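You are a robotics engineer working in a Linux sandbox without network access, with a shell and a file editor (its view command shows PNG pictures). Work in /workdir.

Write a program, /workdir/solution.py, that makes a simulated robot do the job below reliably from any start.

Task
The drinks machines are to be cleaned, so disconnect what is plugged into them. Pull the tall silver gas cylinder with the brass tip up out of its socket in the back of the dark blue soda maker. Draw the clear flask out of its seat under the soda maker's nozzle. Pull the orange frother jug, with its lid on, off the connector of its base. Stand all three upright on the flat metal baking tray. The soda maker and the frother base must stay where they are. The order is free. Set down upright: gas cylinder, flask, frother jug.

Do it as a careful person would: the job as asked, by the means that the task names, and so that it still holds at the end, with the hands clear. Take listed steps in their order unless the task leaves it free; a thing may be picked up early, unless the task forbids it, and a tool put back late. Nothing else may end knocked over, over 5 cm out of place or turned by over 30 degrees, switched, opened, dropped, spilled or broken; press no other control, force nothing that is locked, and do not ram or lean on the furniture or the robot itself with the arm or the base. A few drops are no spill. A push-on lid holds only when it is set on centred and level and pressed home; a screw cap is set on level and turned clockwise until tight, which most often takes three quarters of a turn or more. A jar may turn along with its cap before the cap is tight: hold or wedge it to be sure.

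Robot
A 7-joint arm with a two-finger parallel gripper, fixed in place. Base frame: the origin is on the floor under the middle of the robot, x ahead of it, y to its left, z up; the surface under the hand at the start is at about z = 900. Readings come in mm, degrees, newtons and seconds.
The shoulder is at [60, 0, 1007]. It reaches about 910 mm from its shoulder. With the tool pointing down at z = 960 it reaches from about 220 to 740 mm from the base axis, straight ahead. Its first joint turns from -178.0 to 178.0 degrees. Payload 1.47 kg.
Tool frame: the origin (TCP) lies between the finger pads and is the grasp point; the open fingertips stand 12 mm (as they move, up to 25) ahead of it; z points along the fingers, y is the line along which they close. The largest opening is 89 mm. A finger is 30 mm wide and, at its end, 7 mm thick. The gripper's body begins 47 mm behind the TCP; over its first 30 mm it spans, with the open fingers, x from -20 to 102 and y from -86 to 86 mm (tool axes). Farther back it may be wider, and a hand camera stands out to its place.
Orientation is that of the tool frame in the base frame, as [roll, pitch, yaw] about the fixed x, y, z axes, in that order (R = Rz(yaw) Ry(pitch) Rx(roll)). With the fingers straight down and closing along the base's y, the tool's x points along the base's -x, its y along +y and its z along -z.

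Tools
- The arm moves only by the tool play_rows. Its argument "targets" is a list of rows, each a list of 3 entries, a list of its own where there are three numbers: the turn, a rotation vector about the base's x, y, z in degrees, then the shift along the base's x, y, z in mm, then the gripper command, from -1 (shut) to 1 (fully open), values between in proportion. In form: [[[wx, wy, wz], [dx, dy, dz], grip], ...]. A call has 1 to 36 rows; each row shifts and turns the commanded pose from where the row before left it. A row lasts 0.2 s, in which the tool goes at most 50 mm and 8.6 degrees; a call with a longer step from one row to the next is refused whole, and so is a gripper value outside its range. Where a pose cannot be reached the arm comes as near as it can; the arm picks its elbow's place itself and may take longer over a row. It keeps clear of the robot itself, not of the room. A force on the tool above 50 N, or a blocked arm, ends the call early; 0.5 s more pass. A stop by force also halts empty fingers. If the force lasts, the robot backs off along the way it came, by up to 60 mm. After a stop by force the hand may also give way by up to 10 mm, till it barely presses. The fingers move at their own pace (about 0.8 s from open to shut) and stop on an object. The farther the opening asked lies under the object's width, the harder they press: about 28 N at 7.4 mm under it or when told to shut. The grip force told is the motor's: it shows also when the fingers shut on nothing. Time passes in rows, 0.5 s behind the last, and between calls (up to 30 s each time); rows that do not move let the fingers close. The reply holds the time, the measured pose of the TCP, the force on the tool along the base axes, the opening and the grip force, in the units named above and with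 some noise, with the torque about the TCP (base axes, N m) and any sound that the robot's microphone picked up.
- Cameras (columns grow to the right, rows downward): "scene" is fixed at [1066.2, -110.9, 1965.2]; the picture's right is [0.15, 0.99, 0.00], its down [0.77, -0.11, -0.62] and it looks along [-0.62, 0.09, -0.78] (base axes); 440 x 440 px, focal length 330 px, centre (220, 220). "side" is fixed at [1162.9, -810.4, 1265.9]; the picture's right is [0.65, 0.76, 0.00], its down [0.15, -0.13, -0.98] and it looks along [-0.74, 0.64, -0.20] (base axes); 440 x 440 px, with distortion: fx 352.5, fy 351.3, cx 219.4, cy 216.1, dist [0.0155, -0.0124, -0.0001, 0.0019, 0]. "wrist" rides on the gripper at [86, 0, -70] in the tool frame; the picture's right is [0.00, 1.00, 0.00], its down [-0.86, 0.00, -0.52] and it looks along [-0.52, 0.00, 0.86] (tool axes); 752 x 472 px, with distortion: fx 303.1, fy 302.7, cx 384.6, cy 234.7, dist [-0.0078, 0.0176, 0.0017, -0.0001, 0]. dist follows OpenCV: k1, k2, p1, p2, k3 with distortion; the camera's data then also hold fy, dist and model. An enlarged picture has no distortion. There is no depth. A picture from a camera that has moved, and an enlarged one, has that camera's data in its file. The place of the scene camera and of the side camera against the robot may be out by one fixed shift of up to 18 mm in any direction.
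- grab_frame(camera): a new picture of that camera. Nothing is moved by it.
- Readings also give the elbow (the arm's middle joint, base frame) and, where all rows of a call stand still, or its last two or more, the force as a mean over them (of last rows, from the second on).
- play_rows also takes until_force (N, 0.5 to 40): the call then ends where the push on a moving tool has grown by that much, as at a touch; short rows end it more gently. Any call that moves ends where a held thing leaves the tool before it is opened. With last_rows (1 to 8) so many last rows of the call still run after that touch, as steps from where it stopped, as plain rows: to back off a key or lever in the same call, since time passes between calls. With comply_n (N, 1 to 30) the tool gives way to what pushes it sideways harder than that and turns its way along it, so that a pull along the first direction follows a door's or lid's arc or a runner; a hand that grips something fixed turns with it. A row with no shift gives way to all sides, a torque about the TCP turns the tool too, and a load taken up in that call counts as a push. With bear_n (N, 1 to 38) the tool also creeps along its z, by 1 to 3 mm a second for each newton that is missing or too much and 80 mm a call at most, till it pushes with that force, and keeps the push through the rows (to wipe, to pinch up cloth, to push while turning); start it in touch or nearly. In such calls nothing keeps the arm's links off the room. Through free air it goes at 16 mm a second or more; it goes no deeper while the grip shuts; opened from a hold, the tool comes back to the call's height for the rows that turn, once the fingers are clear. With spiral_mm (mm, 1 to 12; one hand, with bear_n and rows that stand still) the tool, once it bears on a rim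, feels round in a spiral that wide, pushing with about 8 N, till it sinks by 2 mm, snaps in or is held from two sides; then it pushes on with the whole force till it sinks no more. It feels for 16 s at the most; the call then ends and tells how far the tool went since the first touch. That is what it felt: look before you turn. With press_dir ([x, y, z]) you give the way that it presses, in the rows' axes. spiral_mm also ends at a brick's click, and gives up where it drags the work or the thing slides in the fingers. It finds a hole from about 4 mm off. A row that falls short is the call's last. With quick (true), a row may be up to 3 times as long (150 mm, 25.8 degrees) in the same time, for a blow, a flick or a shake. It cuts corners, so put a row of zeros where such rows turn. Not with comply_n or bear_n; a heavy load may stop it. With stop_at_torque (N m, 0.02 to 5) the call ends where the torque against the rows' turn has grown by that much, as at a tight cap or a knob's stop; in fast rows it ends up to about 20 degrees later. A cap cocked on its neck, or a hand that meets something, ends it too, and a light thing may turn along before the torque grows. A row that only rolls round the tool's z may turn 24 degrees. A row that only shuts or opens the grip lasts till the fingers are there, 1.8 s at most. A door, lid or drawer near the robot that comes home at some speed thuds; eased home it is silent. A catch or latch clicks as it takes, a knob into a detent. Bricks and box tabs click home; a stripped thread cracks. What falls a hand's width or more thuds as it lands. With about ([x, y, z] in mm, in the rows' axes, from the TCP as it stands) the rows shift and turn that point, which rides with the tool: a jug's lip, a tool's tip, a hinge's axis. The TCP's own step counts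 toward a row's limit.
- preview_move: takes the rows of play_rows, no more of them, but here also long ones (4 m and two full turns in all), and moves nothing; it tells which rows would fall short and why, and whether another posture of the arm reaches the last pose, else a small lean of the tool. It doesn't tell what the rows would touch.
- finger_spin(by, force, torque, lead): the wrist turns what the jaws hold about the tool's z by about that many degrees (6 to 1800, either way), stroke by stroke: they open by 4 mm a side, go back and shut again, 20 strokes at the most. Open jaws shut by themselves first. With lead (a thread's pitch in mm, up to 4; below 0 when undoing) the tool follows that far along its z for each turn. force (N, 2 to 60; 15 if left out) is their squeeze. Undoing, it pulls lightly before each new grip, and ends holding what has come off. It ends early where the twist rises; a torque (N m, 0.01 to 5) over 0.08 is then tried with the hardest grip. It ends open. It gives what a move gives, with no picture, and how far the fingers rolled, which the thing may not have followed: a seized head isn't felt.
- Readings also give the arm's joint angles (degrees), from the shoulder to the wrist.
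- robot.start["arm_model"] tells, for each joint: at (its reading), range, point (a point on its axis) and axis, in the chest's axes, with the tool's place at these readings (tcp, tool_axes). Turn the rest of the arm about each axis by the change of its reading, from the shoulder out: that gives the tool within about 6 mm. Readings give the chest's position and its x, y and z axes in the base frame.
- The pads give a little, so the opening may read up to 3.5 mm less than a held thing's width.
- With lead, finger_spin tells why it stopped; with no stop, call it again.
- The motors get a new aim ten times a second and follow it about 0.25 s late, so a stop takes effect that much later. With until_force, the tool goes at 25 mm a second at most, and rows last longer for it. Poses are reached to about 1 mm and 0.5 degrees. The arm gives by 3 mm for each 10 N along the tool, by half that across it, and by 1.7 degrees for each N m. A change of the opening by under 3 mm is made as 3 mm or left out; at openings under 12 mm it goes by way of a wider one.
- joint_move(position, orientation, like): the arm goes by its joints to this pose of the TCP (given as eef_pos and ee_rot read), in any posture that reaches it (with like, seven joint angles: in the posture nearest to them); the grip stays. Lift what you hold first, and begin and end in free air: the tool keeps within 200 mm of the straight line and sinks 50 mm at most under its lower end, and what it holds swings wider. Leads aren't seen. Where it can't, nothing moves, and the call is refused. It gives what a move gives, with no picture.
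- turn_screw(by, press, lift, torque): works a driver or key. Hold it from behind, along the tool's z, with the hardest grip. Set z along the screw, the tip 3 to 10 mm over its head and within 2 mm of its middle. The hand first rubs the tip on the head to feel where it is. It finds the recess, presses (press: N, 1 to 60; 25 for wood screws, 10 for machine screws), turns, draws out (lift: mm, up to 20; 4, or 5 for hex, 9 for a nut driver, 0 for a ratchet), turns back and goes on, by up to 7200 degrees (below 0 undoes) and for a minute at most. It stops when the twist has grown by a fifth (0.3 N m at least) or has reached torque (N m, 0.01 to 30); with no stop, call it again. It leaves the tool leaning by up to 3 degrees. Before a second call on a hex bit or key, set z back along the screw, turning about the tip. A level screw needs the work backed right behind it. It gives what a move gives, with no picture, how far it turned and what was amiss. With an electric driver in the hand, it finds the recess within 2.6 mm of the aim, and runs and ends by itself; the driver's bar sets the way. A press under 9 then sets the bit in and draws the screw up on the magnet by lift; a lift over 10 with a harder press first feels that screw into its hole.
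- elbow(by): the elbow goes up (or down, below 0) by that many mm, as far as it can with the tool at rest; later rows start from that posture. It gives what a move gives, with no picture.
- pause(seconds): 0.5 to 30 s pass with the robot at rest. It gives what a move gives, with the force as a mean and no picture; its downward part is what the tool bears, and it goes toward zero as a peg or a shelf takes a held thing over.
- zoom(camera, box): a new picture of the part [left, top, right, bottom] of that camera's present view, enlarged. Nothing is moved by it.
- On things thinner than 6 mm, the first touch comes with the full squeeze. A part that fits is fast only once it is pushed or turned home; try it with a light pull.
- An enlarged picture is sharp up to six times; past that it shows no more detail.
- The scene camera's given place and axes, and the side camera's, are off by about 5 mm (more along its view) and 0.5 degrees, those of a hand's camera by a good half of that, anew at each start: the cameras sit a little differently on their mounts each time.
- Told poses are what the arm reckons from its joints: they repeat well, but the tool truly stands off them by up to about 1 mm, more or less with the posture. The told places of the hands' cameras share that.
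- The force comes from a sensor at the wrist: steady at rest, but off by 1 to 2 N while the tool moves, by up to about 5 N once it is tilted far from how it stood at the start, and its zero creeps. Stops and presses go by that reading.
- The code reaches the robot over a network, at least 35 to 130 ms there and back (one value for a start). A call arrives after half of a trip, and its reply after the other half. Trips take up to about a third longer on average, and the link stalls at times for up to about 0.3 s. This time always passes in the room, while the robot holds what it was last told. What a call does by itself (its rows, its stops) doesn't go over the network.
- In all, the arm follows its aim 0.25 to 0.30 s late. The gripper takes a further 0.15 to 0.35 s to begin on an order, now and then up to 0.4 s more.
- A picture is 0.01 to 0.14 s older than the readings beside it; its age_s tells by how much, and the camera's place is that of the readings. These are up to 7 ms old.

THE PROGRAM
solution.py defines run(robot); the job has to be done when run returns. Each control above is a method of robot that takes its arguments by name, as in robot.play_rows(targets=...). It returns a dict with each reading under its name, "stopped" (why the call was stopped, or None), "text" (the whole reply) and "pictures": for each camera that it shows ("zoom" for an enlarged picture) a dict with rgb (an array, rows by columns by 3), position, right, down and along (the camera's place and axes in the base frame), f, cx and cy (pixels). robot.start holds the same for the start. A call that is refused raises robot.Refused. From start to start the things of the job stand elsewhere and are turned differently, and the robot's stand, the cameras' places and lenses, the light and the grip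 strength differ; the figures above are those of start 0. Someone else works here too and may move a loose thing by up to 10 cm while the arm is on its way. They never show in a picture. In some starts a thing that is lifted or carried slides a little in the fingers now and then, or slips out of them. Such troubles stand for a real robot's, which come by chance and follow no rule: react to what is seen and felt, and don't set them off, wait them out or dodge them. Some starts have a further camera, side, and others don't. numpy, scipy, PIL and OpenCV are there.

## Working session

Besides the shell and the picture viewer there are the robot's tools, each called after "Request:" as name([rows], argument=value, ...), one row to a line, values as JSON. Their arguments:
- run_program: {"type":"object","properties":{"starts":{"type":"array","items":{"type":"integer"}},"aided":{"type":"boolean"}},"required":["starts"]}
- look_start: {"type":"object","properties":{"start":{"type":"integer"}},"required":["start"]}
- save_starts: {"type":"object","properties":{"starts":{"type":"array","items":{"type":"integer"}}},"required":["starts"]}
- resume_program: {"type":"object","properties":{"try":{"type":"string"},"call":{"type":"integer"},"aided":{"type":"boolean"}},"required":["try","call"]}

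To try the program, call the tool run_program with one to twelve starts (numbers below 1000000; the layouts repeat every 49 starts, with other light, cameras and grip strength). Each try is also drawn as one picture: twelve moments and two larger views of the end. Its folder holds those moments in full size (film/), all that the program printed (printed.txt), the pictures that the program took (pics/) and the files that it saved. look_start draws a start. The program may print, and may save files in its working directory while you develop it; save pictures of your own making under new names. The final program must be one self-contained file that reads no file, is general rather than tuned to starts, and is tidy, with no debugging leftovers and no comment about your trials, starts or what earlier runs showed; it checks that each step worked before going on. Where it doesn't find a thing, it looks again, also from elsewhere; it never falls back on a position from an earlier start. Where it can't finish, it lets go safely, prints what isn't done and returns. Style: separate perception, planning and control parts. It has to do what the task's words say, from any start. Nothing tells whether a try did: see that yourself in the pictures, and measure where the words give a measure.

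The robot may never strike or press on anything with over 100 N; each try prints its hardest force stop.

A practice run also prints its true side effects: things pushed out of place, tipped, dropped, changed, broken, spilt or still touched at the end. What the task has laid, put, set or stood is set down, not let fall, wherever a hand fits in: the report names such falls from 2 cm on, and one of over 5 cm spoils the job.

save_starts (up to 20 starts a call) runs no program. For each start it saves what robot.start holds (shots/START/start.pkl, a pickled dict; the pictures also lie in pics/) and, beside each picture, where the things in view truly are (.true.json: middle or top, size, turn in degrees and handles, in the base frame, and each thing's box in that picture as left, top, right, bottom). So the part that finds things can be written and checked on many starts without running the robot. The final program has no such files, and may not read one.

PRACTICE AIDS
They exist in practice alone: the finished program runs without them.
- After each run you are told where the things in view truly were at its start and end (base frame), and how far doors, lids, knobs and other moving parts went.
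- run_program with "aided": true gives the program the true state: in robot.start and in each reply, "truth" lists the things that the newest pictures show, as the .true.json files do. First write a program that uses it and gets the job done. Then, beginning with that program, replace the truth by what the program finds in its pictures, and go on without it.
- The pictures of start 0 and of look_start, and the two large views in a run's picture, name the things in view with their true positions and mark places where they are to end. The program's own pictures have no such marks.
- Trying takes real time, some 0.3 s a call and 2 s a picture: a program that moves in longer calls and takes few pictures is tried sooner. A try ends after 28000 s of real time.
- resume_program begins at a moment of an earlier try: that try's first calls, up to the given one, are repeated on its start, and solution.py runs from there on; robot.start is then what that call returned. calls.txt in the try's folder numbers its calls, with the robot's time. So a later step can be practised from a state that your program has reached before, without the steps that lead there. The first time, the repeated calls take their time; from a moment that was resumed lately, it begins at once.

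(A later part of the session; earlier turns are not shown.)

Request:
run_program(starts=[40,41,42,43,44,45,46,47,48,300])

```text
start 40: the program ran to its end; ended at 504 s after 200 calls; force stops 0; side effects: none; picture: runs/045_start40/film.png
truly, at the start (base frame, mm): gas cylinder middle [437.0, 340.0, 1073.0], turned -27.0 degrees; baking tray middle [520.0, -408.0, 909.0], turned -90.0 degrees; soda flask middle [381.0, 231.0, 1028.0], turned -27.0 degrees; frother jug middle [510.0, 522.0, 987.0], turned 90.0 degrees; soda maker middle [406.0, 279.0, 1075.0], turned -27.0 degrees; milk frother base middle [527.0, 500.0, 915.0], turned 90.0 degrees; citrus press ram middle [500.0, -120.0, 1209.0], slid to -0.0 (shut 0.0, open 85.0); lever citrus press middle [485.0, -120.0, 1095.0], turned 90.0 degrees; citrus press lever middle [422.0, -71.0, 1428.0], turned to -0.0 degrees (shut 0.0, open 105.0); gas key middle [381.0, 231.0, 1228.0], slid to -0.0 (shut 0.0, open 3.0); soda maker head middle [383.0, 233.0, 1197.0], slid to 0.4 (shut 0.0, open 30.0)
truly, at the end (base frame, mm): gas cylinder middle [469.0, -276.0, 1057.0], turned 57.0 degrees; baking tray middle [520.0, -408.0, 909.0], turned -90.0 degrees; soda flask middle [551.0, -378.0, 1011.0], turned -73.0 degrees; frother jug middle [477.0, -517.0, 966.0], turned 148.0 degrees; soda maker middle [406.0, 279.0, 1075.0], turned -27.0 degrees; milk frother base middle [527.0, 500.0, 915.0], turned 90.0 degrees; frother lid middle [497.0, -529.0, 1037.0], turned 142.0 degrees; lever citrus press middle [485.0, -120.0, 1095.0], turned 90.0 degrees; citrus press ram middle [500.0, -120.0, 1209.0], slid to 0.0 (shut 0.0, open 85.0); dinner fork middle [460.0, -657.0, 901.0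], turned -89.0 degrees; citrus press lever middle [422.0, -71.0, 1428.0], turned to -0.0 degrees (shut 0.0, open 105.0)
truly, parts that move: citrus press ram slides from 0 (shut) to 85 (open) mm: -0 at the start, -0 to -0 on the way, 0 at the end; citrus press lever turns from 0 (shut) to 105 (open) degrees: -0 at the start, -0 to -0 on the way, -0 at the end; gas key slides from 0 (shut) to 3 (open) mm: -0 at the start, -0 to -0 on the way, -0 at the end; soda maker head slides from 0 (shut) to 30 (open) mm: 0.4 at the start, 0.2 to 0.4 on the way, 0.2 at the end; egg boiler switch turns from -8 (shut) to 8 (open) degrees: -8 at the start, -8 to -8 on the way, -8 at the end; frother key slides from 0 (shut) to 3 (open) mm: -0 at the start, -0 to -0 on the way, -0 at the end; mill crank turns from 0 (shut) to 360 (open) degrees: -0 at the start, -0 to -0 on the way, -0 at the end; cutlery top drawer slides from 0 (shut) to 414 (open) mm: 0 at the start, 0 to 0 on the way, 0 at the end
Setback: the frother jug has swung in the fingers.
Setback: the planned way is no longer free.
Setback: the gas cylinder hasn't come off its seat.
All three things stand on the tray.

start 41: the program ran to its end; ended at 335 s after 144 calls; force stops 0; side effects: none; picture: runs/045_start41/film.png
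truly, at the start (base frame, mm): gas cylinder middle [412.0, 244.0, 1073.0], turned 6.0 degrees; baking tray middle [570.0, -458.0, 909.0], turned -90.0 degrees; soda flask middle [424.0, 122.0, 1028.0], turned 6.0 degrees; frother jug middle [560.0, 472.0, 987.0], turned 90.0 degrees; soda maker middle [419.0, 176.0, 1075.0], turned 6.0 degrees; milk frother base middle [577.0, 450.0, 915.0], turned 90.0 degrees; citrus press ram middle [550.0, -170.0, 1209.0], slid to -0.0 (shut 0.0, open 85.0); citrus press lever middle [472.0, -121.0, 1428.0], turned to -0.0 degrees (shut 0.0, open 105.0); lever citrus press middle [535.0, -170.0, 1095.0], turned 90.0 degrees; gas key middle [424.0, 122.0, 1228.0], slid to -0.0 (shut 0.0, open 3.0); soda maker head middle [424.0, 125.0, 1197.0], slid to 0.4 (shut 0.0, open 30.0)
truly, at the end (base frame, mm): gas cylinder middle [500.0, -490.0, 1056.0], turned 65.0 degrees; baking tray middle [569.0, -458.0, 909.0], turned -90.0 degrees; soda flask middle [540.0, -395.0, 1011.0], turned -65.0 degrees; frother jug middle [552.0, -552.0, 966.0], turned 68.0 degrees; soda maker middle [419.0, 176.0, 1075.0], turned 6.0 degrees; milk frother base middle [577.0, 450.0, 915.0], turned 90.0 degrees; lever citrus press middle [535.0, -170.0, 1095.0], turned 90.0 degrees; citrus press ram middle [550.0, -170.0, 1209.0], slid to -0.0 (shut 0.0, open 85.0); frother lid middle [543.0, -572.0, 1037.0], turned 67.0 degrees; citrus press lever middle [472.0, -121.0, 1428.0], turned to -0.0 degrees (shut 0.0, open 105.0); juice glass middle [740.0, -240.0, 945.0], turned 180.0 degrees
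truly, parts that move: citrus press ram slides from 0 (shut) to 85 (open) mm: -0 at the start, -0 to -0 on the way, -0 at the end; citrus press lever turns from 0 (shut) to 105 (open) degrees: -0 at the start, -0 to -0 on the way, -0 at the end; gas key slides from 0 (shut) to 3 (open) mm: -0 at the start, -0 to -0 on the way, -0 at the end; soda maker head slides from 0 (shut) to 30 (open) mm: 0.4 at the start, 0.3 to 0.4 on the way, 0.3 at the end; egg boiler switch turns from -8 (shut) to 8 (open) degrees: -8 at the start, -8 to -8 on the way, -8 at the end; frother key slides from 0 (shut) to 3 (open) mm: -0 at the start, -0 to -0 on the way, -0 at the end; mill crank turns from 0 (shut) to 360 (open) degrees: -0 at the start, -0 to -0 on the way, -0 at the end; cutlery top drawer slides from 0 (shut) to 414 (open) mm: 0 at the start, 0 to 0 on the way, 0 at the end
All three things stand on the tray.

start 42: the program ran to its end; ended at 327 s after 144 calls; force stops 0; side effects: none; picture: runs/045_start42/film.png
truly, at the start (base frame, mm): gas cylinder middle [592.0, 375.0, 1073.0], turned -72.0 degrees; baking tray middle [520.0, -358.0, 909.0], turned -90.0 degrees; soda flask middle [475.0, 337.0, 1028.0], turned -72.0 degrees; frother jug middle [510.0, 572.0, 987.0], turned 90.0 degrees; soda maker middle [526.0, 354.0, 1075.0], turned -72.0 degrees; milk frother base middle [527.0, 550.0, 915.0], turned 90.0 degrees; citrus press lever middle [422.0, -21.0, 1428.0], turned to -0.0 degrees (shut 0.0, open 105.0); citrus press ram middle [500.0, -70.0, 1209.0], slid to -0.0 (shut 0.0, open 85.0); lever citrus press middle [485.0, -70.0, 1095.0], turned 90.0 degrees; gas key middle [475.0, 337.0, 1228.0], slid to -0.0 (shut 0.0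, open 3.0); soda maker head middle [478.0, 338.0, 1197.0], slid to 0.4 (shut 0.0, open 30.0)
truly, at the end (base frame, mm): gas cylinder middle [450.0, -230.0, 1056.0], turned -110.0 degrees; baking tray middle [520.0, -358.0, 909.0], turned -90.0 degrees; soda flask middle [553.0, -298.0, 1011.0], turned -139.0 degrees; frother jug middle [501.0, -452.0, 966.0], turned 62.0 degrees; soda maker middle [526.0, 354.0, 1075.0], turned -72.0 degrees; milk frother base middle [527.0, 550.0, 915.0], turned 90.0 degrees; frother lid middle [491.0, -472.0, 1037.0], turned 74.0 degrees; dinner fork middle [460.0, -607.0, 901.0], turned -89.0 degrees; lever citrus press middle [485.0, -70.0, 1095.0], turned 90.0 degrees; citrus press ram middle [500.0, -70.0, 1209.0], slid to -0.0 (shut 0.0, open 85.0); dinner plate middle [500.0, -750.0, 910.0], turned 180.0 degrees; juice glass middle [690.0, -140.0, 945.0], turned 180.0 degrees
truly, parts that move: citrus press lever turns from 0 (shut) to 105 (open) degrees: -0 at the start, -0 to -0 on the way, -0 at the end; citrus press ram slides from 0 (shut) to 85 (open) mm: -0 at the start, -0 to -0 on the way, -0 at the end; gas key slides from 0 (shut) to 3 (open) mm: -0 at the start, -0 to -0 on the way, -0 at the end; soda maker head slides from 0 (shut) to 30 (open) mm: 0.4 at the start, 0.3 to 0.4 on the way, 0.3 at the end; frother key slides from 0 (shut) to 3 (open) mm: -0 at the start, -0 to -0 on the way, -0 at the end; egg boiler switch turns from -8 (shut) to 8 (open) degrees: -8 at the start, -8 to -8 on the way, -8 at the end; spinner basket turns from 0 (shut) to 360 (open) degrees: 0 at the start, 0 to 0 on the way, 0 at the end; spinner crank turns from 0 (shut) to 360 (open) degrees: 0 at the start, 0 to 0 on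 the way, 0 at the end
All three things stand on the tray.

start 43: the program ran to its end; ended at 374 s after 152 calls; force stops 0; side effects: none; picture: runs/045_start43/film.png
truly, at the start (base frame, mm): gas cylinder middle [298.0, 323.0, 1073.0], turned 39.0 degrees; baking tray middle [470.0, -408.0, 909.0], turned -90.0 degrees; soda flask middle [375.0, 228.0, 1028.0], turned 39.0 degrees; frother jug middle [460.0, 522.0, 987.0], turned 90.0 degrees; soda maker middle [341.0, 270.0, 1075.0], turned 39.0 degrees; milk frother base middle [477.0, 500.0, 915.0], turned 90.0 degrees; gas key middle [375.0, 228.0, 1228.0], slid to -0.0 (shut 0.0, open 3.0); soda maker head middle [373.0, 230.0, 1197.0], slid to 0.4 (shut 0.0, open 30.0); citrus press lever middle [372.0, -71.0, 1428.0], turned to -0.0 degrees (shut 0.0, open 105.0); citrus press ram middle [450.0, -120.0, 1209.0], slid to -0.0 (shut 0.0, open 85.0); lever citrus press middle [435.0, -120.0, 1095.0], turned 90.0 degrees; frother lid middle [460.0, 500.0, 1057.0], turned 90.0 degrees; lettuce heart leaf middle [540.0, 85.0, 911.0], turned 90.0 degrees
truly, at the end (base frame, mm): gas cylinder middle [401.0, -276.0, 1056.0], turned 109.0 degrees; baking tray middle [469.0, -408.0, 909.0], turned -90.0 degrees; soda flask middle [502.0, -375.0, 1011.0], turned -51.0 degrees; frother jug middle [485.0, -506.0, 966.0], turned 47.0 degrees; soda maker middle [341.0, 270.0, 1075.0], turned 39.0 degrees; milk frother base middle [477.0, 500.0, 915.0], turned 90.0 degrees; frother lid middle [469.0, -522.0, 1037.0], turned 47.0 degrees; dinner fork middle [410.0, -657.0, 901.0], turned -89.0 degrees; lever citrus press middle [435.0, -120.0, 1095.0], turned 90.0 degrees; citrus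 press ram middle [450.0, -120.0, 1209.0], slid to -0.0 (shut 0.0, open 85.0); dinner plate middle [450.0, -800.0, 910.0], turned 180.0 degrees
truly, parts that move: gas key slides from 0 (shut) to 3 (open) mm: -0 at the start, -0 to -0 on the way, -0 at the end; soda maker head slides from 0 (shut) to 30 (open) mm: 0.4 at the start, 0.3 to 0.4 on the way, 0.3 at the end; citrus press lever turns from 0 (shut) to 105 (open) degrees: -0 at the start, -0 to -0 on the way, -0 at the end; citrus press ram slides from 0 (shut) to 85 (open) mm: -0 at the start, -0 to -0 on the way, -0 at the end; mill crank turns from 0 (shut) to 360 (open) degrees: -0 at the start, -0 to -0 on the way, -0 at the end; egg boiler switch turns from -8 (shut) to 8 (open) degrees: -8 at the start, -8 to -8 on the way, -8 at the end; frother key slides from 0 (shut) to 3 (open) mm: -0 at the start, -0 to -0 on the way, -0 at the end; spinner crank turns from 0 (shut) to 360 (open) degrees: 0 at the start, 0 to 0 on the way, 0 at the end
All three things stand on the tray.

start 44: the program ran to its end; ended at 454 s after 173 calls; force stops 0; side effects: none; picture: runs/045_start44/film.png
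truly, at the start (base frame, mm): gas cylinder middle [461.0, 245.0, 1073.0], turned -91.0 degrees; baking tray middle [520.0, -358.0, 909.0], turned -90.0 degrees; soda flask middle [338.0, 247.0, 1028.0], turned -91.0 degrees; frother jug middle [510.0, 572.0, 987.0], turned 90.0 degrees; soda maker middle [392.0, 246.0, 1075.0], turned -91.0 degrees; milk frother base middle [527.0, 550.0, 915.0], turned 90.0 degrees; citrus press ram middle [500.0, -70.0, 1209.0], slid to -0.0 (shut 0.0, open 85.0); lever citrus press middle [485.0, -70.0, 1095.0], turned 90.0 degrees; citrus press lever middle [422.0, -21.0, 1428.0], turned to -0.0 degrees (shut 0.0, open 105.0); soda maker head middle [341.0, 247.0, 1197.0], slid to 0.4 (shut 0.0, open 30.0); gas key middle [338.0, 247.0, 1228.0], slid to -0.0 (shut 0.0, open 3.0); lettuce heart leaf middle [590.0, 135.0, 911.0], turned 90.0 degrees
truly, at the end (base frame, mm): gas cylinder middle [455.0, -220.0, 1057.0], turned 156.0 degrees; baking tray middle [520.0, -358.0, 909.0], turned -90.0 degrees; soda flask middle [520.0, -325.0, 1011.0], turned -98.0 degrees; frother jug middle [462.0, -474.0, 966.0], turned -171.0 degrees; soda maker middle [392.0, 246.0, 1075.0], turned -91.0 degrees; milk frother base middle [527.0, 550.0, 915.0], turned 90.0 degrees; frother lid middle [483.0, -470.0, 1037.0], turned -166.0 degrees; dinner fork middle [460.0, -607.0, 901.0], turned -89.0 degrees; citrus press ram middle [500.0, -70.0, 1209.0], slid to 0.0 (shut 0.0, open 85.0); lever citrus press middle [485.0, -70.0, 1095.0], turned 90.0 degrees; dinner plate middle [500.0, -750.0, 910.0], turned 180.0 degrees
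truly, parts that move: citrus press ram slides from 0 (shut) to 85 (open) mm: -0 at the start, -0 to -0 on the way, 0 at the end; citrus press lever turns from 0 (shut) to 105 (open) degrees: -0 at the start, -0 to -0 on the way, -0 at the end; soda maker head slides from 0 (shut) to 30 (open) mm: 0.4 at the start, 0.3 to 0.4 on the way, 0.3 at the end; gas key slides from 0 (shut) to 3 (open) mm: -0 at the start, -0 to -0 on the way, -0 at the end; larder door turns from 0 (shut) to 100 (open) degrees: 0 at the start, 0 to 0 on the way, 0 at the end; egg boiler switch turns from -8 (shut) to 8 (open) degrees: -8 at the start, -8 to -8 on the way, -8 at the end; frother key slides from 0 (shut) to 3 (open) mm: -0 at the start, -0 to -0 on the way, -0 at the end; cutlery top drawer slides from 0 (shut) to 414 (open) mm: 0 at the start, 0 to 0 on the way, 0 at the end
Setback: the frother jug has swung in the fingers.
Setback: the planned way is no longer free.
Setback: the planned way is no longer free.
All three things stand on the tray.

start 45: the program ran to its end; ended at 365 s after 158 calls; force stops 0; side effects: none; picture: runs/045_start45/film.png
truly, at the start (base frame, mm): gas cylinder middle [432.0, 258.0, 1073.0], turned 93.0 degrees; baking tray middle [520.0, -408.0, 909.0], turned -90.0 degrees; soda flask middle [555.0, 265.0, 1028.0], turned 93.0 degrees; frother jug middle [510.0, 522.0, 987.0], turned 90.0 degrees; soda maker middle [501.0, 262.0, 1075.0], turned 93.0 degrees; milk frother base middle [527.0, 500.0, 915.0], turned 90.0 degrees; citrus press ram middle [500.0, -120.0, 1209.0], slid to -0.0 (shut 0.0, open 85.0); lever citrus press middle [485.0, -120.0, 1095.0], turned 90.0 degrees; citrus press lever middle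 [422.0, -71.0, 1428.0], turned to -0.0 degrees (shut 0.0, open 105.0); soda maker head middle [552.0, 265.0, 1197.0], slid to 0.4 (shut 0.0, open 30.0); gas key middle [555.0, 265.0, 1228.0], slid to -0.0 (shut 0.0, open 3.0); lettuce heart leaf middle [590.0, 85.0, 911.0], turned 90.0 degrees; salad plate middle [620.0, 85.0, 910.0], turned 90.0 degrees; lettuce heart leaf middle [650.0, 85.0, 912.0], turned 90.0 degrees; juice glass middle [680.0, -80.0, 945.0], turned 180.0 degrees
truly, at the end (base frame, mm): gas cylinder middle [459.0, -394.0, 1057.0], turned 129.0 degrees; baking tray middle [519.0, -408.0, 909.0], turned -90.0 degrees; soda flask middle [518.0, -315.0, 1011.0], turned -19.0 degrees; frother jug middle [513.0, -500.0, 966.0], turned 93.0 degrees; soda maker middle [501.0, 262.0, 1075.0], turned 93.0 degrees; milk frother base middle [527.0, 500.0, 915.0], turned 90.0 degrees; frother lid middle [515.0, -521.0, 1037.0], turned 108.0 degrees; dinner fork middle [460.0, -657.0, 901.0], turned -89.0 degrees; lever citrus press middle [485.0, -120.0, 1095.0], turned 90.0 degrees; citrus press ram middle [500.0, -120.0, 1209.0], slid to -0.0 (shut 0.0, open 85.0)
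truly, parts that move: citrus press ram slides from 0 (shut) to 85 (open) mm: -0 at the start, -0 to -0 on the way, -0 at the end; citrus press lever turns from 0 (shut) to 105 (open) degrees: -0 at the start, -0 to -0 on the way, -0 at the end; soda maker head slides from 0 (shut) to 30 (open) mm: 0.4 at the start, 0.2 to 0.4 on the way, 0.2 at the end; gas key slides from 0 (shut) to 3 (open) mm: -0 at the start, -0 to -0 on the way, -0 at the end; egg boiler switch turns from -8 (shut) to 8 (open) degrees: -8 at the start, -8 to -8 on the way, -8 at the end; frother key slides from 0 (shut) to 3 (open) mm: -0 at the start, -0 to -0 on the way, -0 at the end; spinner crank turns from 0 (shut) to 360 (open) degrees: 0 at the start, 0 to 0 on the way, 0 at the end; spinner basket turns from 0 (shut) to 360 (open) degrees: 0 at the start, 0 to 0 on the way, 0 at the end
Setback: the planned way is no longer free.
All three things stand on the tray.

start 46: the program ran to its end; ended at 325 s after 149 calls; force stops 0; side effects: none; picture: runs/045_start46/film.png
truly, at the start (base frame, mm): gas cylinder middle [384.0, 113.0, 1073.0], turned 160.0 degrees; baking tray middle [520.0, -358.0, 909.0], turned -90.0 degrees; soda flask middle [426.0, 229.0, 1028.0], turned 160.0 degrees; frother jug middle [510.0, 572.0, 987.0], turned 90.0 degrees; soda maker middle [408.0, 178.0, 1075.0], turned 160.0 degrees; milk frother base middle [527.0, 550.0, 915.0], turned 90.0 degrees; gas key middle [426.0, 229.0, 1228.0], slid to -0.0 (shut 0.0, open 3.0); soda maker head middle [425.0, 226.0, 1197.0], slid to 0.4 (shut 0.0, open 30.0); citrus press lever middle [422.0, -21.0, 1428.0], turned to -0.0 degrees (shut 0.0, open 105.0); citrus press ram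 middle [500.0, -70.0, 1209.0], slid to -0.0 (shut 0.0, open 85.0); lever citrus press middle [485.0, -70.0, 1095.0], turned 90.0 degrees
truly, at the end (base frame, mm): gas cylinder middle [451.0, -228.0, 1056.0], turned 130.0 degrees; baking tray middle [520.0, -358.0, 909.0], turned -90.0 degrees; soda flask middle [552.0, -328.0, 1011.0], turned 172.0 degrees; frother jug middle [513.0, -458.0, 966.0], turned 34.0 degrees; soda maker middle [408.0, 178.0, 1075.0], turned 160.0 degrees; milk frother base middle [527.0, 550.0, 915.0], turned 90.0 degrees; frother lid middle [495.0, -472.0, 1037.0], turned 45.0 degrees; dinner fork middle [460.0, -607.0, 901.0], turned -89.0 degrees; lever citrus press middle [485.0, -70.0, 1095.0], turned 90.0 degrees; citrus press ram middle [500.0, -70.0, 1209.0], slid to -0.0 (shut 0.0, open 85.0); dinner plate middle [500.0, -750.0, 910.0], turned 180.0 degrees
truly, parts that move: gas key slides from 0 (shut) to 3 (open) mm: -0 at the start, -0 to -0 on the way, -0 at the end; soda maker head slides from 0 (shut) to 30 (open) mm: 0.4 at the start, 0.3 to 0.4 on the way, 0.3 at the end; citrus press lever turns from 0 (shut) to 105 (open) degrees: -0 at the start, -0 to -0 on the way, -0 at the end; citrus press ram slides from 0 (shut) to 85 (open) mm: -0 at the start, -0 to -0 on the way, -0 at the end; frother key slides from 0 (shut) to 3 (open) mm: -0 at the start, -0 to -0 on the way, -0 at the end; egg boiler switch turns from -8 (shut) to 8 (open) degrees: -8 at the start, -8 to -8 on the way, -8 at the end; cutlery top drawer slides from 0 (shut) to 414 (open) mm: 0 at the start, 0 to 0 on the way, 0 at the end
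All three things stand on the tray.

start 47: the program ran to its end; ended at 1326 s after 377 calls; force stops 0; side effects: none; picture: runs/045_start47/film.png
truly, at the start (base frame, mm): gas cylinder middle [448.0, -34.0, 1073.0], turned -28.0 degrees; baking tray middle [79.0, -585.0, 909.0], turned -135.0 degrees; soda flask middle [390.0, -142.0, 1028.0], turned -28.0 degrees; frother jug middle [730.0, 79.0, 987.0], turned 45.0 degrees; soda maker middle [416.0, -95.0, 1075.0], turned -28.0 degrees; milk frother base middle [726.0, 52.0, 915.0], turned 45.0 degrees; gas key middle [390.0, -142.0, 1228.0], slid to -0.0 (shut 0.0, open 3.0); soda maker head middle [391.0, -139.0, 1197.0], slid to 0.4 (shut 0.0, open 30.0); citrus press lever middle [249.0, -278.0, 1428.0], turned to -0.0 degrees (shut 0.0, open 105.0); citrus press ram middle [269.0, -368.0, 1209.0], slid to -0.0 (shut 0.0, open 85.0); lever citrus press middle [258.0, -357.0, 1095.0], turned 45.0 degrees; lettuce heart leaf middle [477.0, -286.0, 911.0], turned 45.0 degrees
truly, at the end (base frame, mm): gas cylinder middle [447.0, -35.0, 1073.0], turned -28.0 degrees; baking tray middle [79.0, -585.0, 909.0], turned -135.0 degrees; soda flask middle [390.0, -142.0, 1028.0], turned -28.0 degrees; frother jug middle [730.0, 79.0, 987.0], turned 45.0 degrees; soda maker middle [416.0, -95.0, 1075.0], turned -28.0 degrees; milk frother base middle [726.0, 52.0, 915.0], turned 45.0 degrees; milk frother base plug middle [698.0, 236.0, 962.0], turned 45.0 degrees; milk frother base cord middle [702.0, 185.0, 908.0]
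truly, parts that move: gas key slides from 0 (shut) to 3 (open) mm: -0 at the start, -0 to -0 on the way, -0 at the end; soda maker head slides from 0 (shut) to 30 (open) mm: 0.4 at the start, 0.1 to 0.4 on the way, 0.2 at the end; citrus press lever turns from 0 (shut) to 105 (open) degrees: -0 at the start, -0 to -0 on the way, -0 at the end; citrus press ram slides from 0 (shut) to 85 (open) mm: -0 at the start, -0 to -0 on the way, -0 at the end; frother key slides from 0 (shut) to 3 (open) mm: -0 at the start, -0 to -0 on the way, -0 at the end; larder door turns from 0 (shut) to 100 (open) degrees: 0 at the start, 0 to 0 on the way, 0 at the end; cutlery top drawer slides from 0 (shut) to 414 (open) mm: 0 at the start, 0 to 0 on the way, 0 at the end
Setback: the planned way is no longer free.
Setback: no way found to bring the frother jug to the tray.
Setback: no way found to bring the frother jug to the tray.
Setback: no way found to bring the flask to the tray.
Setback: no way found to bring the flask to the tray.
Setback: no way found to bring the gas cylinder to the tray.
Setback: no way found to bring the gas cylinder to the tray.
Setback: no way found to bring the frother jug to the tray.
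Setback: no way found to bring the frother jug to the tray.
Setback: no way found to bring the flask to the tray.
Setback: no way found to bring the flask to the tray.
Setback: no way found to bring the gas cylinder to the tray.
Setback: no way found to bring the gas cylinder to the tray.
Setback: no way found to bring the frother jug to the tray.
Setback: no way found to bring the frother jug to the tray.
Setback: the tray has been moved.
Setback: no way found to bring the flask to the tray.
Setback: no way found to bring the flask to the tray.
Setback: no way found to bring the gas cylinder to the tray.
Setback: no way found to bring the gas cylinder to the tray.
Setback: no way found to bring the frother jug to the tray.
Setback: the tray has been moved.
Setback: no way found to bring the frother jug to the tray.
Setback: the tray has been moved.
Setback: the tray has been moved.
Setback: no way found to bring the flask to the tray.
Setback: no way found to bring the flask to the tray.
Setback: the gas cylinder didn't touch down on the tray's floor.
Setback: the gas cylinder didn't touch down on the tray's floor.
Setback: the gas cylinder didn't touch down on the tray's floor.
Setback: the gas cylinder didn't touch down on the tray's floor.
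Setback: the gas cylinder didn't touch down on the tray's floor.
Setback: the gas cylinder didn't touch down on the tray's floor.
Setback: the gas cylinder didn't touch down on the tray's floor.
Setback: the gas cylinder didn't touch down on the tray's floor.
Setback: the gas cylinder didn't touch down on the tray's floor.
Setback: the gas cylinder didn't touch down on the tray's floor.
Setback: the gas cylinder didn't touch down on the tray's floor.
Setback: the gas cylinder didn't touch down on the tray's floor.
Setback: the gas cylinder didn't touch down on the tray's floor.
Setback: the gas cylinder didn't touch down on the tray's floor.
Not done: frother jug, flask, gas cylinder not stood on the tray.

start 48: the program ran to its end; ended at 512 s after 178 calls; force stops 0; side effects: none; picture: runs/045_start48/film.png
truly, at the start (base frame, mm): gas cylinder middle [381.0, 258.0, 1073.0], turned -35.0 degrees; baking tray middle [470.0, -358.0, 909.0], turned -90.0 degrees; soda flask middle [311.0, 157.0, 1028.0], turned -35.0 degrees; frother jug middle [460.0, 572.0, 987.0], turned 90.0 degrees; soda maker middle [342.0, 202.0, 1075.0], turned -35.0 degrees; milk frother base middle [477.0, 550.0, 915.0], turned 90.0 degrees; gas key middle [311.0, 157.0, 1228.0], slid to -0.0 (shut 0.0, open 3.0); citrus press lever middle [372.0, -21.0, 1428.0], turned to -0.0 degrees (shut 0.0, open 105.0); soda maker head middle [313.0, 160.0, 1197.0], slid to 0.4 (shut 0.0, open 30.0); citrus press ram middle [450.0, -70.0, 1209.0], slid to -0.0 (shut 0.0, open 85.0); lever citrus press middle [435.0, -70.0, 1095.0], turned 90.0 degrees; lettuce heart leaf middle [540.0, 135.0, 911.0], turned 90.0 degrees
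truly, at the end (base frame, mm): gas cylinder middle [474.0, -329.0, 1056.0], turned 28.0 degrees; baking tray middle [470.0, -358.0, 909.0], turned -90.0 degrees; soda flask middle [412.0, -233.0, 1011.0], turned -80.0 degrees; frother jug middle [461.0, -458.0, 966.0], turned 34.0 degrees; soda maker middle [342.0, 202.0, 1075.0], turned -35.0 degrees; milk frother base middle [477.0, 550.0, 915.0], turned 90.0 degrees; frother lid middle [442.0, -471.0, 1037.0], turned 41.0 degrees; lever citrus press middle [435.0, -70.0, 1095.0], turned 90.0 degrees; citrus press ram middle [450.0, -70.0, 1209.0], slid to -0.0 (shut 0.0, open 85.0); dinner fork middle [410.0, -607.0, 901.0], turned -89.0 degrees; citrus press lever middle [372.0, -21.0, 1428.0], turned to -0.0 degrees (shut 0.0, open 105.0); juice glass middle [640.0, -140.0, 945.0], turned 180.0 degrees
truly, parts that move: gas key slides from 0 (shut) to 3 (open) mm: -0 at the start, -0 to -0 on the way, -0 at the end; citrus press lever turns from 0 (shut) to 105 (open) degrees: -0 at the start, -0 to -0 on the way, -0 at the end; soda maker head slides from 0 (shut) to 30 (open) mm: 0.4 at the start, 0.3 to 0.4 on the way, 0.3 at the end; citrus press ram slides from 0 (shut) to 85 (open) mm: -0 at the start, -0 to -0 on the way, -0 at the end; frother key slides from 0 (shut) to 3 (open) mm: -0 at the start, -0 to -0 on the way, -0 at the end; egg boiler switch turns from -8 (shut) to 8 (open) degrees: -8 at the start, -8 to -8 on the way, -8 at the end; cutlery top drawer slides from 0 (shut) to 414 (open) mm: 0 at the start, 0 to 0 on the way, 0 at the end
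Setback: the planned way is no longer free.
Setback: the planned way is no longer free.
Setback: the planned way is no longer free.
Setback: the planned way is no longer free.
Setback: the planned way is no longer free.
All three things stand on the tray.

start 300: the program ran to its end; ended at 407 s after 166 calls; force stops 0; side effects: none; picture: runs/045_start300/film.png
truly, at the start (base frame, mm): gas cylinder middle [536.0, 294.0, 1073.0], turned -85.0 degrees; baking tray middle [520.0, -408.0, 909.0], turned -90.0 degrees; soda flask middle [413.0, 283.0, 1028.0], turned -85.0 degrees; frother jug middle [510.0, 522.0, 987.0], turned 90.0 degrees; soda maker middle [467.0, 288.0, 1075.0], turned -85.0 degrees; milk frother base middle [527.0, 500.0, 915.0], turned 90.0 degrees; citrus press lever middle [422.0, -71.0, 1428.0], turned to -0.0 degrees (shut 0.0, open 105.0); citrus press ram middle [500.0, -120.0, 1209.0], slid to -0.0 (shut 0.0, open 85.0); lever citrus press middle [485.0, -120.0, 1095.0], turned 90.0 degrees; gas key middle [413.0, 283.0, 1228.0], slid to -0.0 (shut 0.0, open 3.0); soda maker head middle [416.0, 284.0, 1197.0], slid to 0.4 (shut 0.0, open 30.0)
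truly, at the end (base frame, mm): gas cylinder middle [459.0, -273.0, 1057.0], turned 161.0 degrees; baking tray middle [520.0, -408.0, 909.0], turned -90.0 degrees; soda flask middle [521.0, -375.0, 1011.0], turned -155.0 degrees; frother jug middle [461.0, -524.0, 966.0], turned -176.0 degrees; soda maker middle [467.0, 288.0, 1075.0], turned -85.0 degrees; milk frother base middle [527.0, 500.0, 915.0], turned 90.0 degrees; frother lid middle [482.0, -522.0, 1037.0], turned 171.0 degrees; lever citrus press middle [485.0, -120.0, 1095.0], turned 90.0 degrees; dinner fork middle [460.0, -657.0, 901.0], turned -89.0 degrees; citrus press ram middle [500.0, -120.0, 1209.0], slid to -0.0 (shut 0.0, open 85.0)
truly, parts that move: citrus press lever turns from 0 (shut) to 105 (open) degrees: -0 at the start, -0 to -0 on the way, -0 at the end; citrus press ram slides from 0 (shut) to 85 (open) mm: -0 at the start, -0 to -0 on the way, -0 at the end; gas key slides from 0 (shut) to 3 (open) mm: -0 at the start, -0 to -0 on the way, -0 at the end; soda maker head slides from 0 (shut) to 30 (open) mm: 0.4 at the start, 0.3 to 0.4 on the way, 0.3 at the end; frother key slides from 0 (shut) to 3 (open) mm: -0 at the start, -0 to -0 on the way, -0 at the end; egg boiler switch turns from -8 (shut) to 8 (open) degrees: -8 at the start, -8 to -8 on the way, -8 at the end; cutlery top drawer slides from 0 (shut) to 414 (open) mm: 0 at the start, 0 to 0 on the way, 0 at the end; spinner crank turns from 0 (shut) to 360 (open) degrees: 0 at the start, 0 to 0 on the way, 0 at the end
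Setback: the frother jug has swung in the fingers.
All three things stand on the tray.
```

View /workdir/runs/045_start47/film.png

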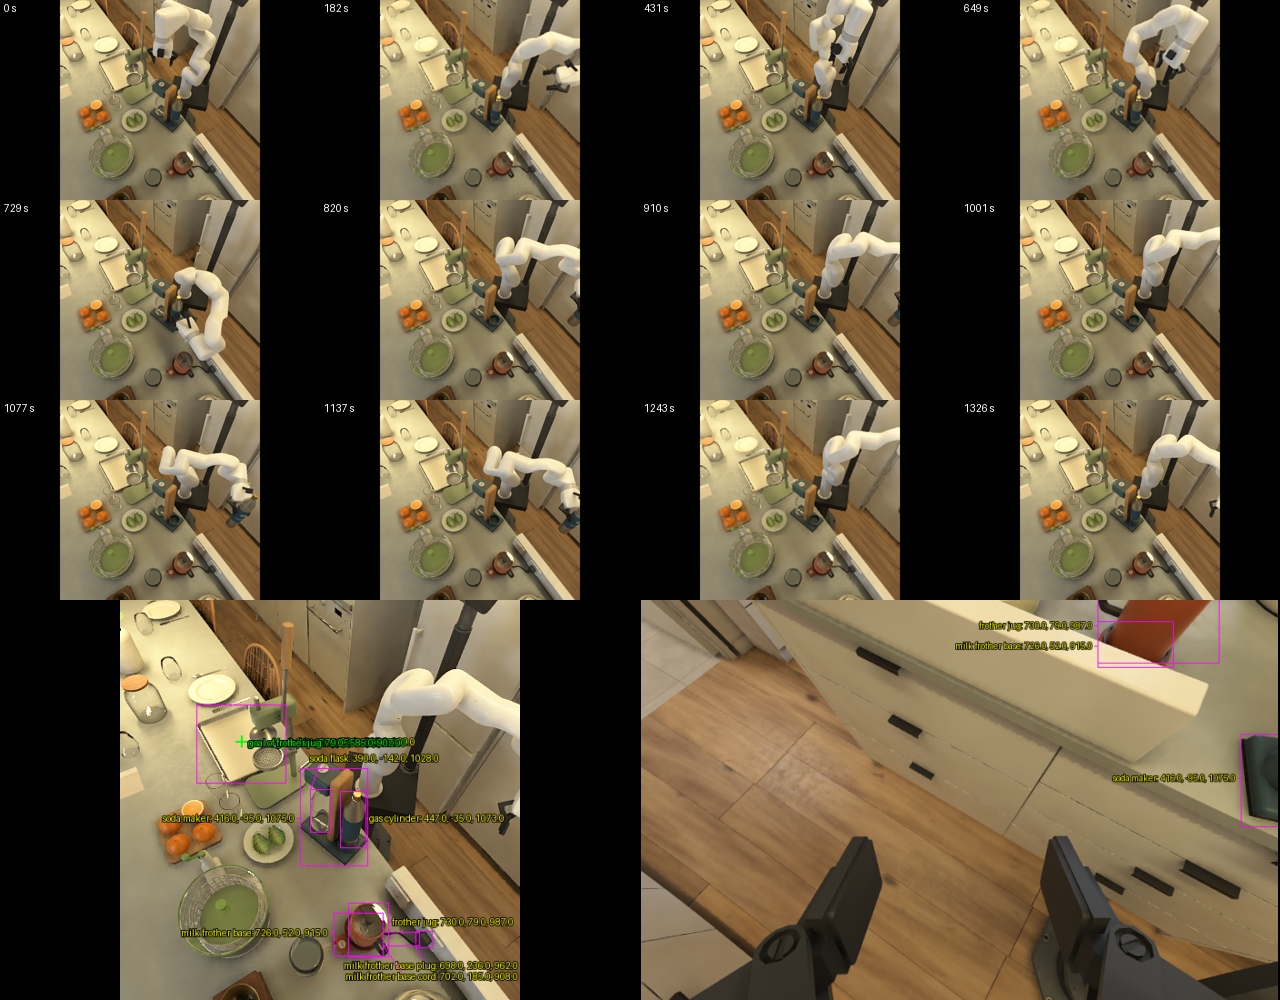

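```bash
cd /workdir && cp solution.py dev/solution_045.py && ls dev dev/src shots runs/045_start47 | head -150; wc -l dev/src/*
```

```text
dev:
both.sh
build.py
creep.py
creep2.py
data.py
dbg.py
devs.py
elb.py
fake.py
feas.py
feas2.py
feas3.py
feas4.py
feas5.py
flask_plan.py
fp_a.txt
fp_b.txt
fp_new.txt
fp_old.txt
handle_stats.py
hard.py
hard2.py
hard3.py
held.py
hs0.pkl
hs1.pkl
jug5.py
jugfeas.py
juglast.py
jugtab.py
jugtab2.py
lean.py
lean2.py
lib.py
lost1.py
m1.png
m2.png
m32.png
m_held.png
mkresume.py
mont.py
mw.py
off.py
ov.py
peek.py
peek_leg.py
pred.py
rate1.py
rate2.py
replay.py
replay2.py
ring_cal.py
ring_data.py
ring_test.py
see1.py
shape.py
shot.py
solution_028.py
solution_038_log.py
solution_045.py
src
src_bak1
src_bak2
src_bak3
src_bak4
src_bak5
src_bak6
src_bak7
src_bak8
src_bak9
sum.sh
t_first.py
t_glob.py
t_seq.py
tab.py
why.py
why2.py
zero.py

dev/src:
a_head.py
b_see.py
c_plan.py
d_ctl.py
old_plan.py
x_1.py
x_ctl.py
x_dev.py
x_grasp.py
x_log.py
x_perturb.py
x_resume.py
x_survey.py
x_truth.py

runs/045_start47:
calls.txt
film
film.png
pics
printed.txt
solution.py

shots:
0
1
10
11
12
13
14
15
16
17
18
19
2
20
21
22
24
25
26
27
28
29
3
4
5
6
7
8
9
   163 dev/src/a_head.py
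   485 dev/src/b_see.py
   810 dev/src/c_plan.py
   443 dev/src/d_ctl.py
   254 dev/src/old_plan.py
    13 dev/src/x_1.py
    78 dev/src/x_ctl.py
    66 dev/src/x_dev.py
    78 dev/src/x_grasp.py
    87 dev/src/x_log.py
    21 dev/src/x_perturb.py
    14 dev/src/x_resume.py
    65 dev/src/x_survey.py
    11 dev/src/x_truth.py
  2588 total
```

```bash
cd /workdir && sed -n 140,275p dev/src/b_see.py
```

```text
    def shows(self, points, others=()):
        """Which points lie in the picture, hidden neither by the robot nor by the other things."""
        pixels, ways = self.project(points), points - self.eye
        free = (np.abs((pixels + 0.5) / self.size - 0.5) < 0.475).all(axis=1) & (ways @ self.axes[:, 2] > 30)
        centres, radii = self.robot_spheres[:, :3] - self.eye, self.robot_spheres[:, 3]
        along = unit(ways) @ centres.T
        aside = (centres ** 2).sum(axis=1) - along ** 2
        free &= ~((aside < (radii + 3) ** 2) & (along > radii + 10) & (along < np.linalg.norm(ways, axis=1)[:, None])).any(axis=1)
        for other in others:
            free[free] = ~model_of(other.name, other.seated).hides(other.local(self.eye), other.local(points[free]))
        return free

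    def sight(self, thing, others=(), count=400):
        """What this view would show of the thing, and what share that is of all that faces the camera."""
        edges, patches = model_of(thing.name, thing.seated).seen_from(thing.local(self.eye), count)
        on_edge, on_face = (self.shows(thing.place(rows[:, :3]), others) for rows in (edges, patches))
        return Sight(edges[on_edge, :3], edges[on_edge, 3:6], on_edge.sum() / max(1, len(edges)),
                     patches[on_face, :3], patches[on_face, 6].astype(int))

    def across(self, thing, sight):
        """The pixels of an outline, and the unit directions across it."""
        pixels = self.project(thing.place(sight.outline))
        return pixels, unit(self.project(thing.place(sight.outline + sight.tangents)) - pixels) @ [[0, 1], [-1, 0]]

    def edges_near(self, thing, sight, window):
        """For each point of the outline the direction across it, how far along that an edge lies, and how clear it is."""
        pixels, normals = self.across(thing, sight)
        steps = np.arange(-2 * window - 1, 2 * window + 1.1, 0.5)
        profile = 0
        for aside in (-1.5, 0, 1.5):
            line = (pixels + aside * normals @ [[0, 1], [-1, 0]])[:, None] + steps[:, None] * normals[:, None]
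            profile = profile + cv2.remap(self.smooth, line.astype(np.float32), None, cv2.INTER_LINEAR) / 3
        slope = np.linalg.norm(profile[:, 2:] - profile[:, :-2], axis=2)
        before, peak, after = slope[:, :-2], slope[:, 1:-1], slope[:, 2:]
        clear = peak ** 2 / (peak ** 2 + EDGE_SLOPE ** 2) * (peak >= np.maximum(before, after))
        best = np.arange(len(pixels)), np.argmax(clear * np.sqrt(peak) * np.exp(-0.5 * (steps[2:-2] / window) ** 2), axis=1)
        offset = steps[2:-2][best[1]] + 0.25 * np.clip((after - before) / (2 * peak - before - after + 1e-6), -1, 1)[best]
        return normals, (pixels * normals).sum(axis=1) + offset, clear[best]

    def _evidence(self, blur):
        """Maps, blurred by about so many pixels, of how edges lie and of how well each colour fits."""
        level = int(np.clip(round(2 * np.log2(blur)), -1, 8))
        if level not in self.maps:
            sigma = 2 ** (level / 2)
            edges = cv2.GaussianBlur(self.edge_map, (0, 0), sigma) * np.hypot(1, 0.7 * sigma)
            colours = np.array([cv2.GaussianBlur(fit, (0, 0), sigma / 2) for fit in self.colour_maps])
            edges[[0, -1]] = edges[:, [0, -1]] = colours[:, [0, -1]] = colours[:, :, [0, -1]] = 0
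            self.maps[level] = edges.reshape(-1, 2).T.copy(), colours.reshape(len(COLOURS), -1)
        return self.maps[level]

    @cached_property
    def edge_map(self):
        """Twice the angle of the picture's slope, as a vector that grows to length one at a clear edge."""
        dx, dy = (cv2.Sobel(self.smooth, cv2.CV_32F, *order, scale=1 / 8) for order in ((1, 0), (0, 1)))
        xx, yy, xy = ((a * b).sum(axis=2) for a, b in ((dx, dx), (dy, dy), (dx, dy)))
        return np.dstack([xx - yy, 2 * xy]) / (xx + yy + EDGE_SLOPE ** 2)[..., None]

    @cached_property
    def colour_maps(self):
        """How well each pixel fits each colour, with the counter as the reference for the light."""
        red, green, blue = np.log(self.smooth + 12).transpose(2, 0, 1)
        shades = np.dstack([red - green, blue - green, green])
        columns, rows = self.project(COUNTER_POINTS[self.shows(COUNTER_POINTS)]).astype(int).T
        lit = self.smooth[rows, columns].max(axis=1, initial=0) < 245
        shades -= np.median(np.vstack([shades[rows, columns][lit]] + 20 * [COUNTER_SHADE]), axis=0)
        maps = []
        for pale, deep, spread in COLOURS.values():
            scale = np.float32([1, 1, 0.2]) / spread
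            off, span = (shades - np.float32(pale)) * scale, np.float32(np.subtract(deep, pale)) * scale
            off -= np.clip(off @ span / (span @ span), 0, 1)[..., None] * span
            maps.append(np.exp(-0.5 * (off ** 2).sum(axis=2)))
        return maps

    def _pixel_index(self, points, shifts):
        """Where in the flattened picture the points fall for each shift; the dead border for those outside."""
        points, shifts = ((vectors @ self.axes).T.astype(np.float32) for vectors in (points - self.eye, shifts))
        x, y, depth = points[:, None] + shifts[..., None]
        column, row = (np.clip(a / np.maximum(depth, 1) * f + c + 0.5, 0, size - 1).astype(np.int32)
                       for a, f, c, size in zip((x, y), self.focal.tolist(), self.centre.tolist(), self.size.tolist()))
        return row * int(self.size[0]) + column

    def rate(self, thing, sight, shifts, blur):
        """How well the picture bears out the thing at each shift, from 0 to 1, looking about `blur` mm around."""
        outline = thing.place(sight.outline)
        edges, colours = self._evidence(blur * self.focal[0] / np.linalg.norm(outline - self.eye, axis=1).mean())
        x, y = self.across(thing, sight)[1].T.astype(np.float32)
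        index = self._pixel_index(outline, shifts)
        rating = np.clip(edges[0, index] * (x * x - y * y) + edges[1, index] * (2 * x * y), -0.5, 1).mean(axis=1)
        fits = colours[sight.colours, self._pixel_index(thing.place(sight.patches), shifts)]
        return rating + (fits - rating[:, None]).sum(axis=1) / (2 * max(len(sight.patches), 24))

    def best_near(self, thing, others, reach, swing, step):
        """The best of the places within `reach` mm and `swing` degrees, tried in steps of `step` mm."""
        sight = self.sight(thing, others, 100 if step > 10 else 200)
        if sight.share < 0.2:
            return Match(thing, 0.0, sight.share)
        line = step * np.arange(-(reach // step), reach // step + 1)
        shifts = np.array(list(product(line, line, [0])))
        spins = np.linspace(-swing, swing, 1 + 2 * int(swing / (0.5 * step)))
        ratings = np.array([self.rate(thing.moved(0 * UP, spin), sight, shifts, step / 2) for spin in spins])
        i, k = np.unravel_index(np.argmax(ratings), ratings.shape)
        return Match(thing.moved(shifts[k], spins[i]), float(ratings[i, k]), sight.share)

    def match(self, thing, others, reach, swing):
        """The place near the thing's own at which the picture shows it best, found from coarse to fine."""
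        for step in (16, 6, 2):
            if reach >= step or step == 2:
                found = self.best_near(thing, others, reach, swing, step)
                thing, reach, swing = found.thing, min(reach, 1.2 * step), min(swing, 0.8 * step)
        return found

    def candidates(self, thing, count=5):
        """The likeliest places of a loose thing round where it was lost, or of another anywhere within the arm's reach."""
        centres = product((350, 570, 790), range(-770, 800, 220))
        if thing.name in SEATS:
            centres = product((thing.x - 110, thing.x + 110), (thing.y - 110, thing.y + 110))
        found = [self.best_near(replace(thing, x=x, y=y, yaw=yaw, foot=TABLE), (), 100, 10, 20)
                 for x, y in centres for yaw in range(0, SYMMETRY.get(thing.name, 360), 30)]
        found.sort(key=lambda match: -match.rating * match.share ** 0.3)
        return [self.match(match.thing, (), 24, 15) for match in found[:count]]

    def handle(self, frother, others, favour):
        """The frother turned so that its jug's handle fits the picture best, with some favour for its present turn."""
        found = []
        for yaw in range(0, 360, 5):
            turned = replace(frother, yaw=yaw)
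            whole = self.sight(turned, others, 600)
            edge, face = (points[:, 0] > HANDLE_BEGINS for points in (whole.outline, whole.patches))
            share = min(1, edge.sum() / HANDLE_POINTS)
            if share > 0.4:
                sight = Sight(whole.outline[edge], whole.tangents[edge], share, whole.patches[face], whole.colours[face])
                found.append(Match(turned, share * float(self.rate(turned, sight, np.zeros((1, 3)), 1.5)[0]), share))
        return max(found, key=lambda match: match.rating + favour * (abs(wrapped(match.thing.yaw - frother.yaw)) < 8),
                   default=Match(frother, 0.0, 0.0))

    def sunk(self, flask):
```

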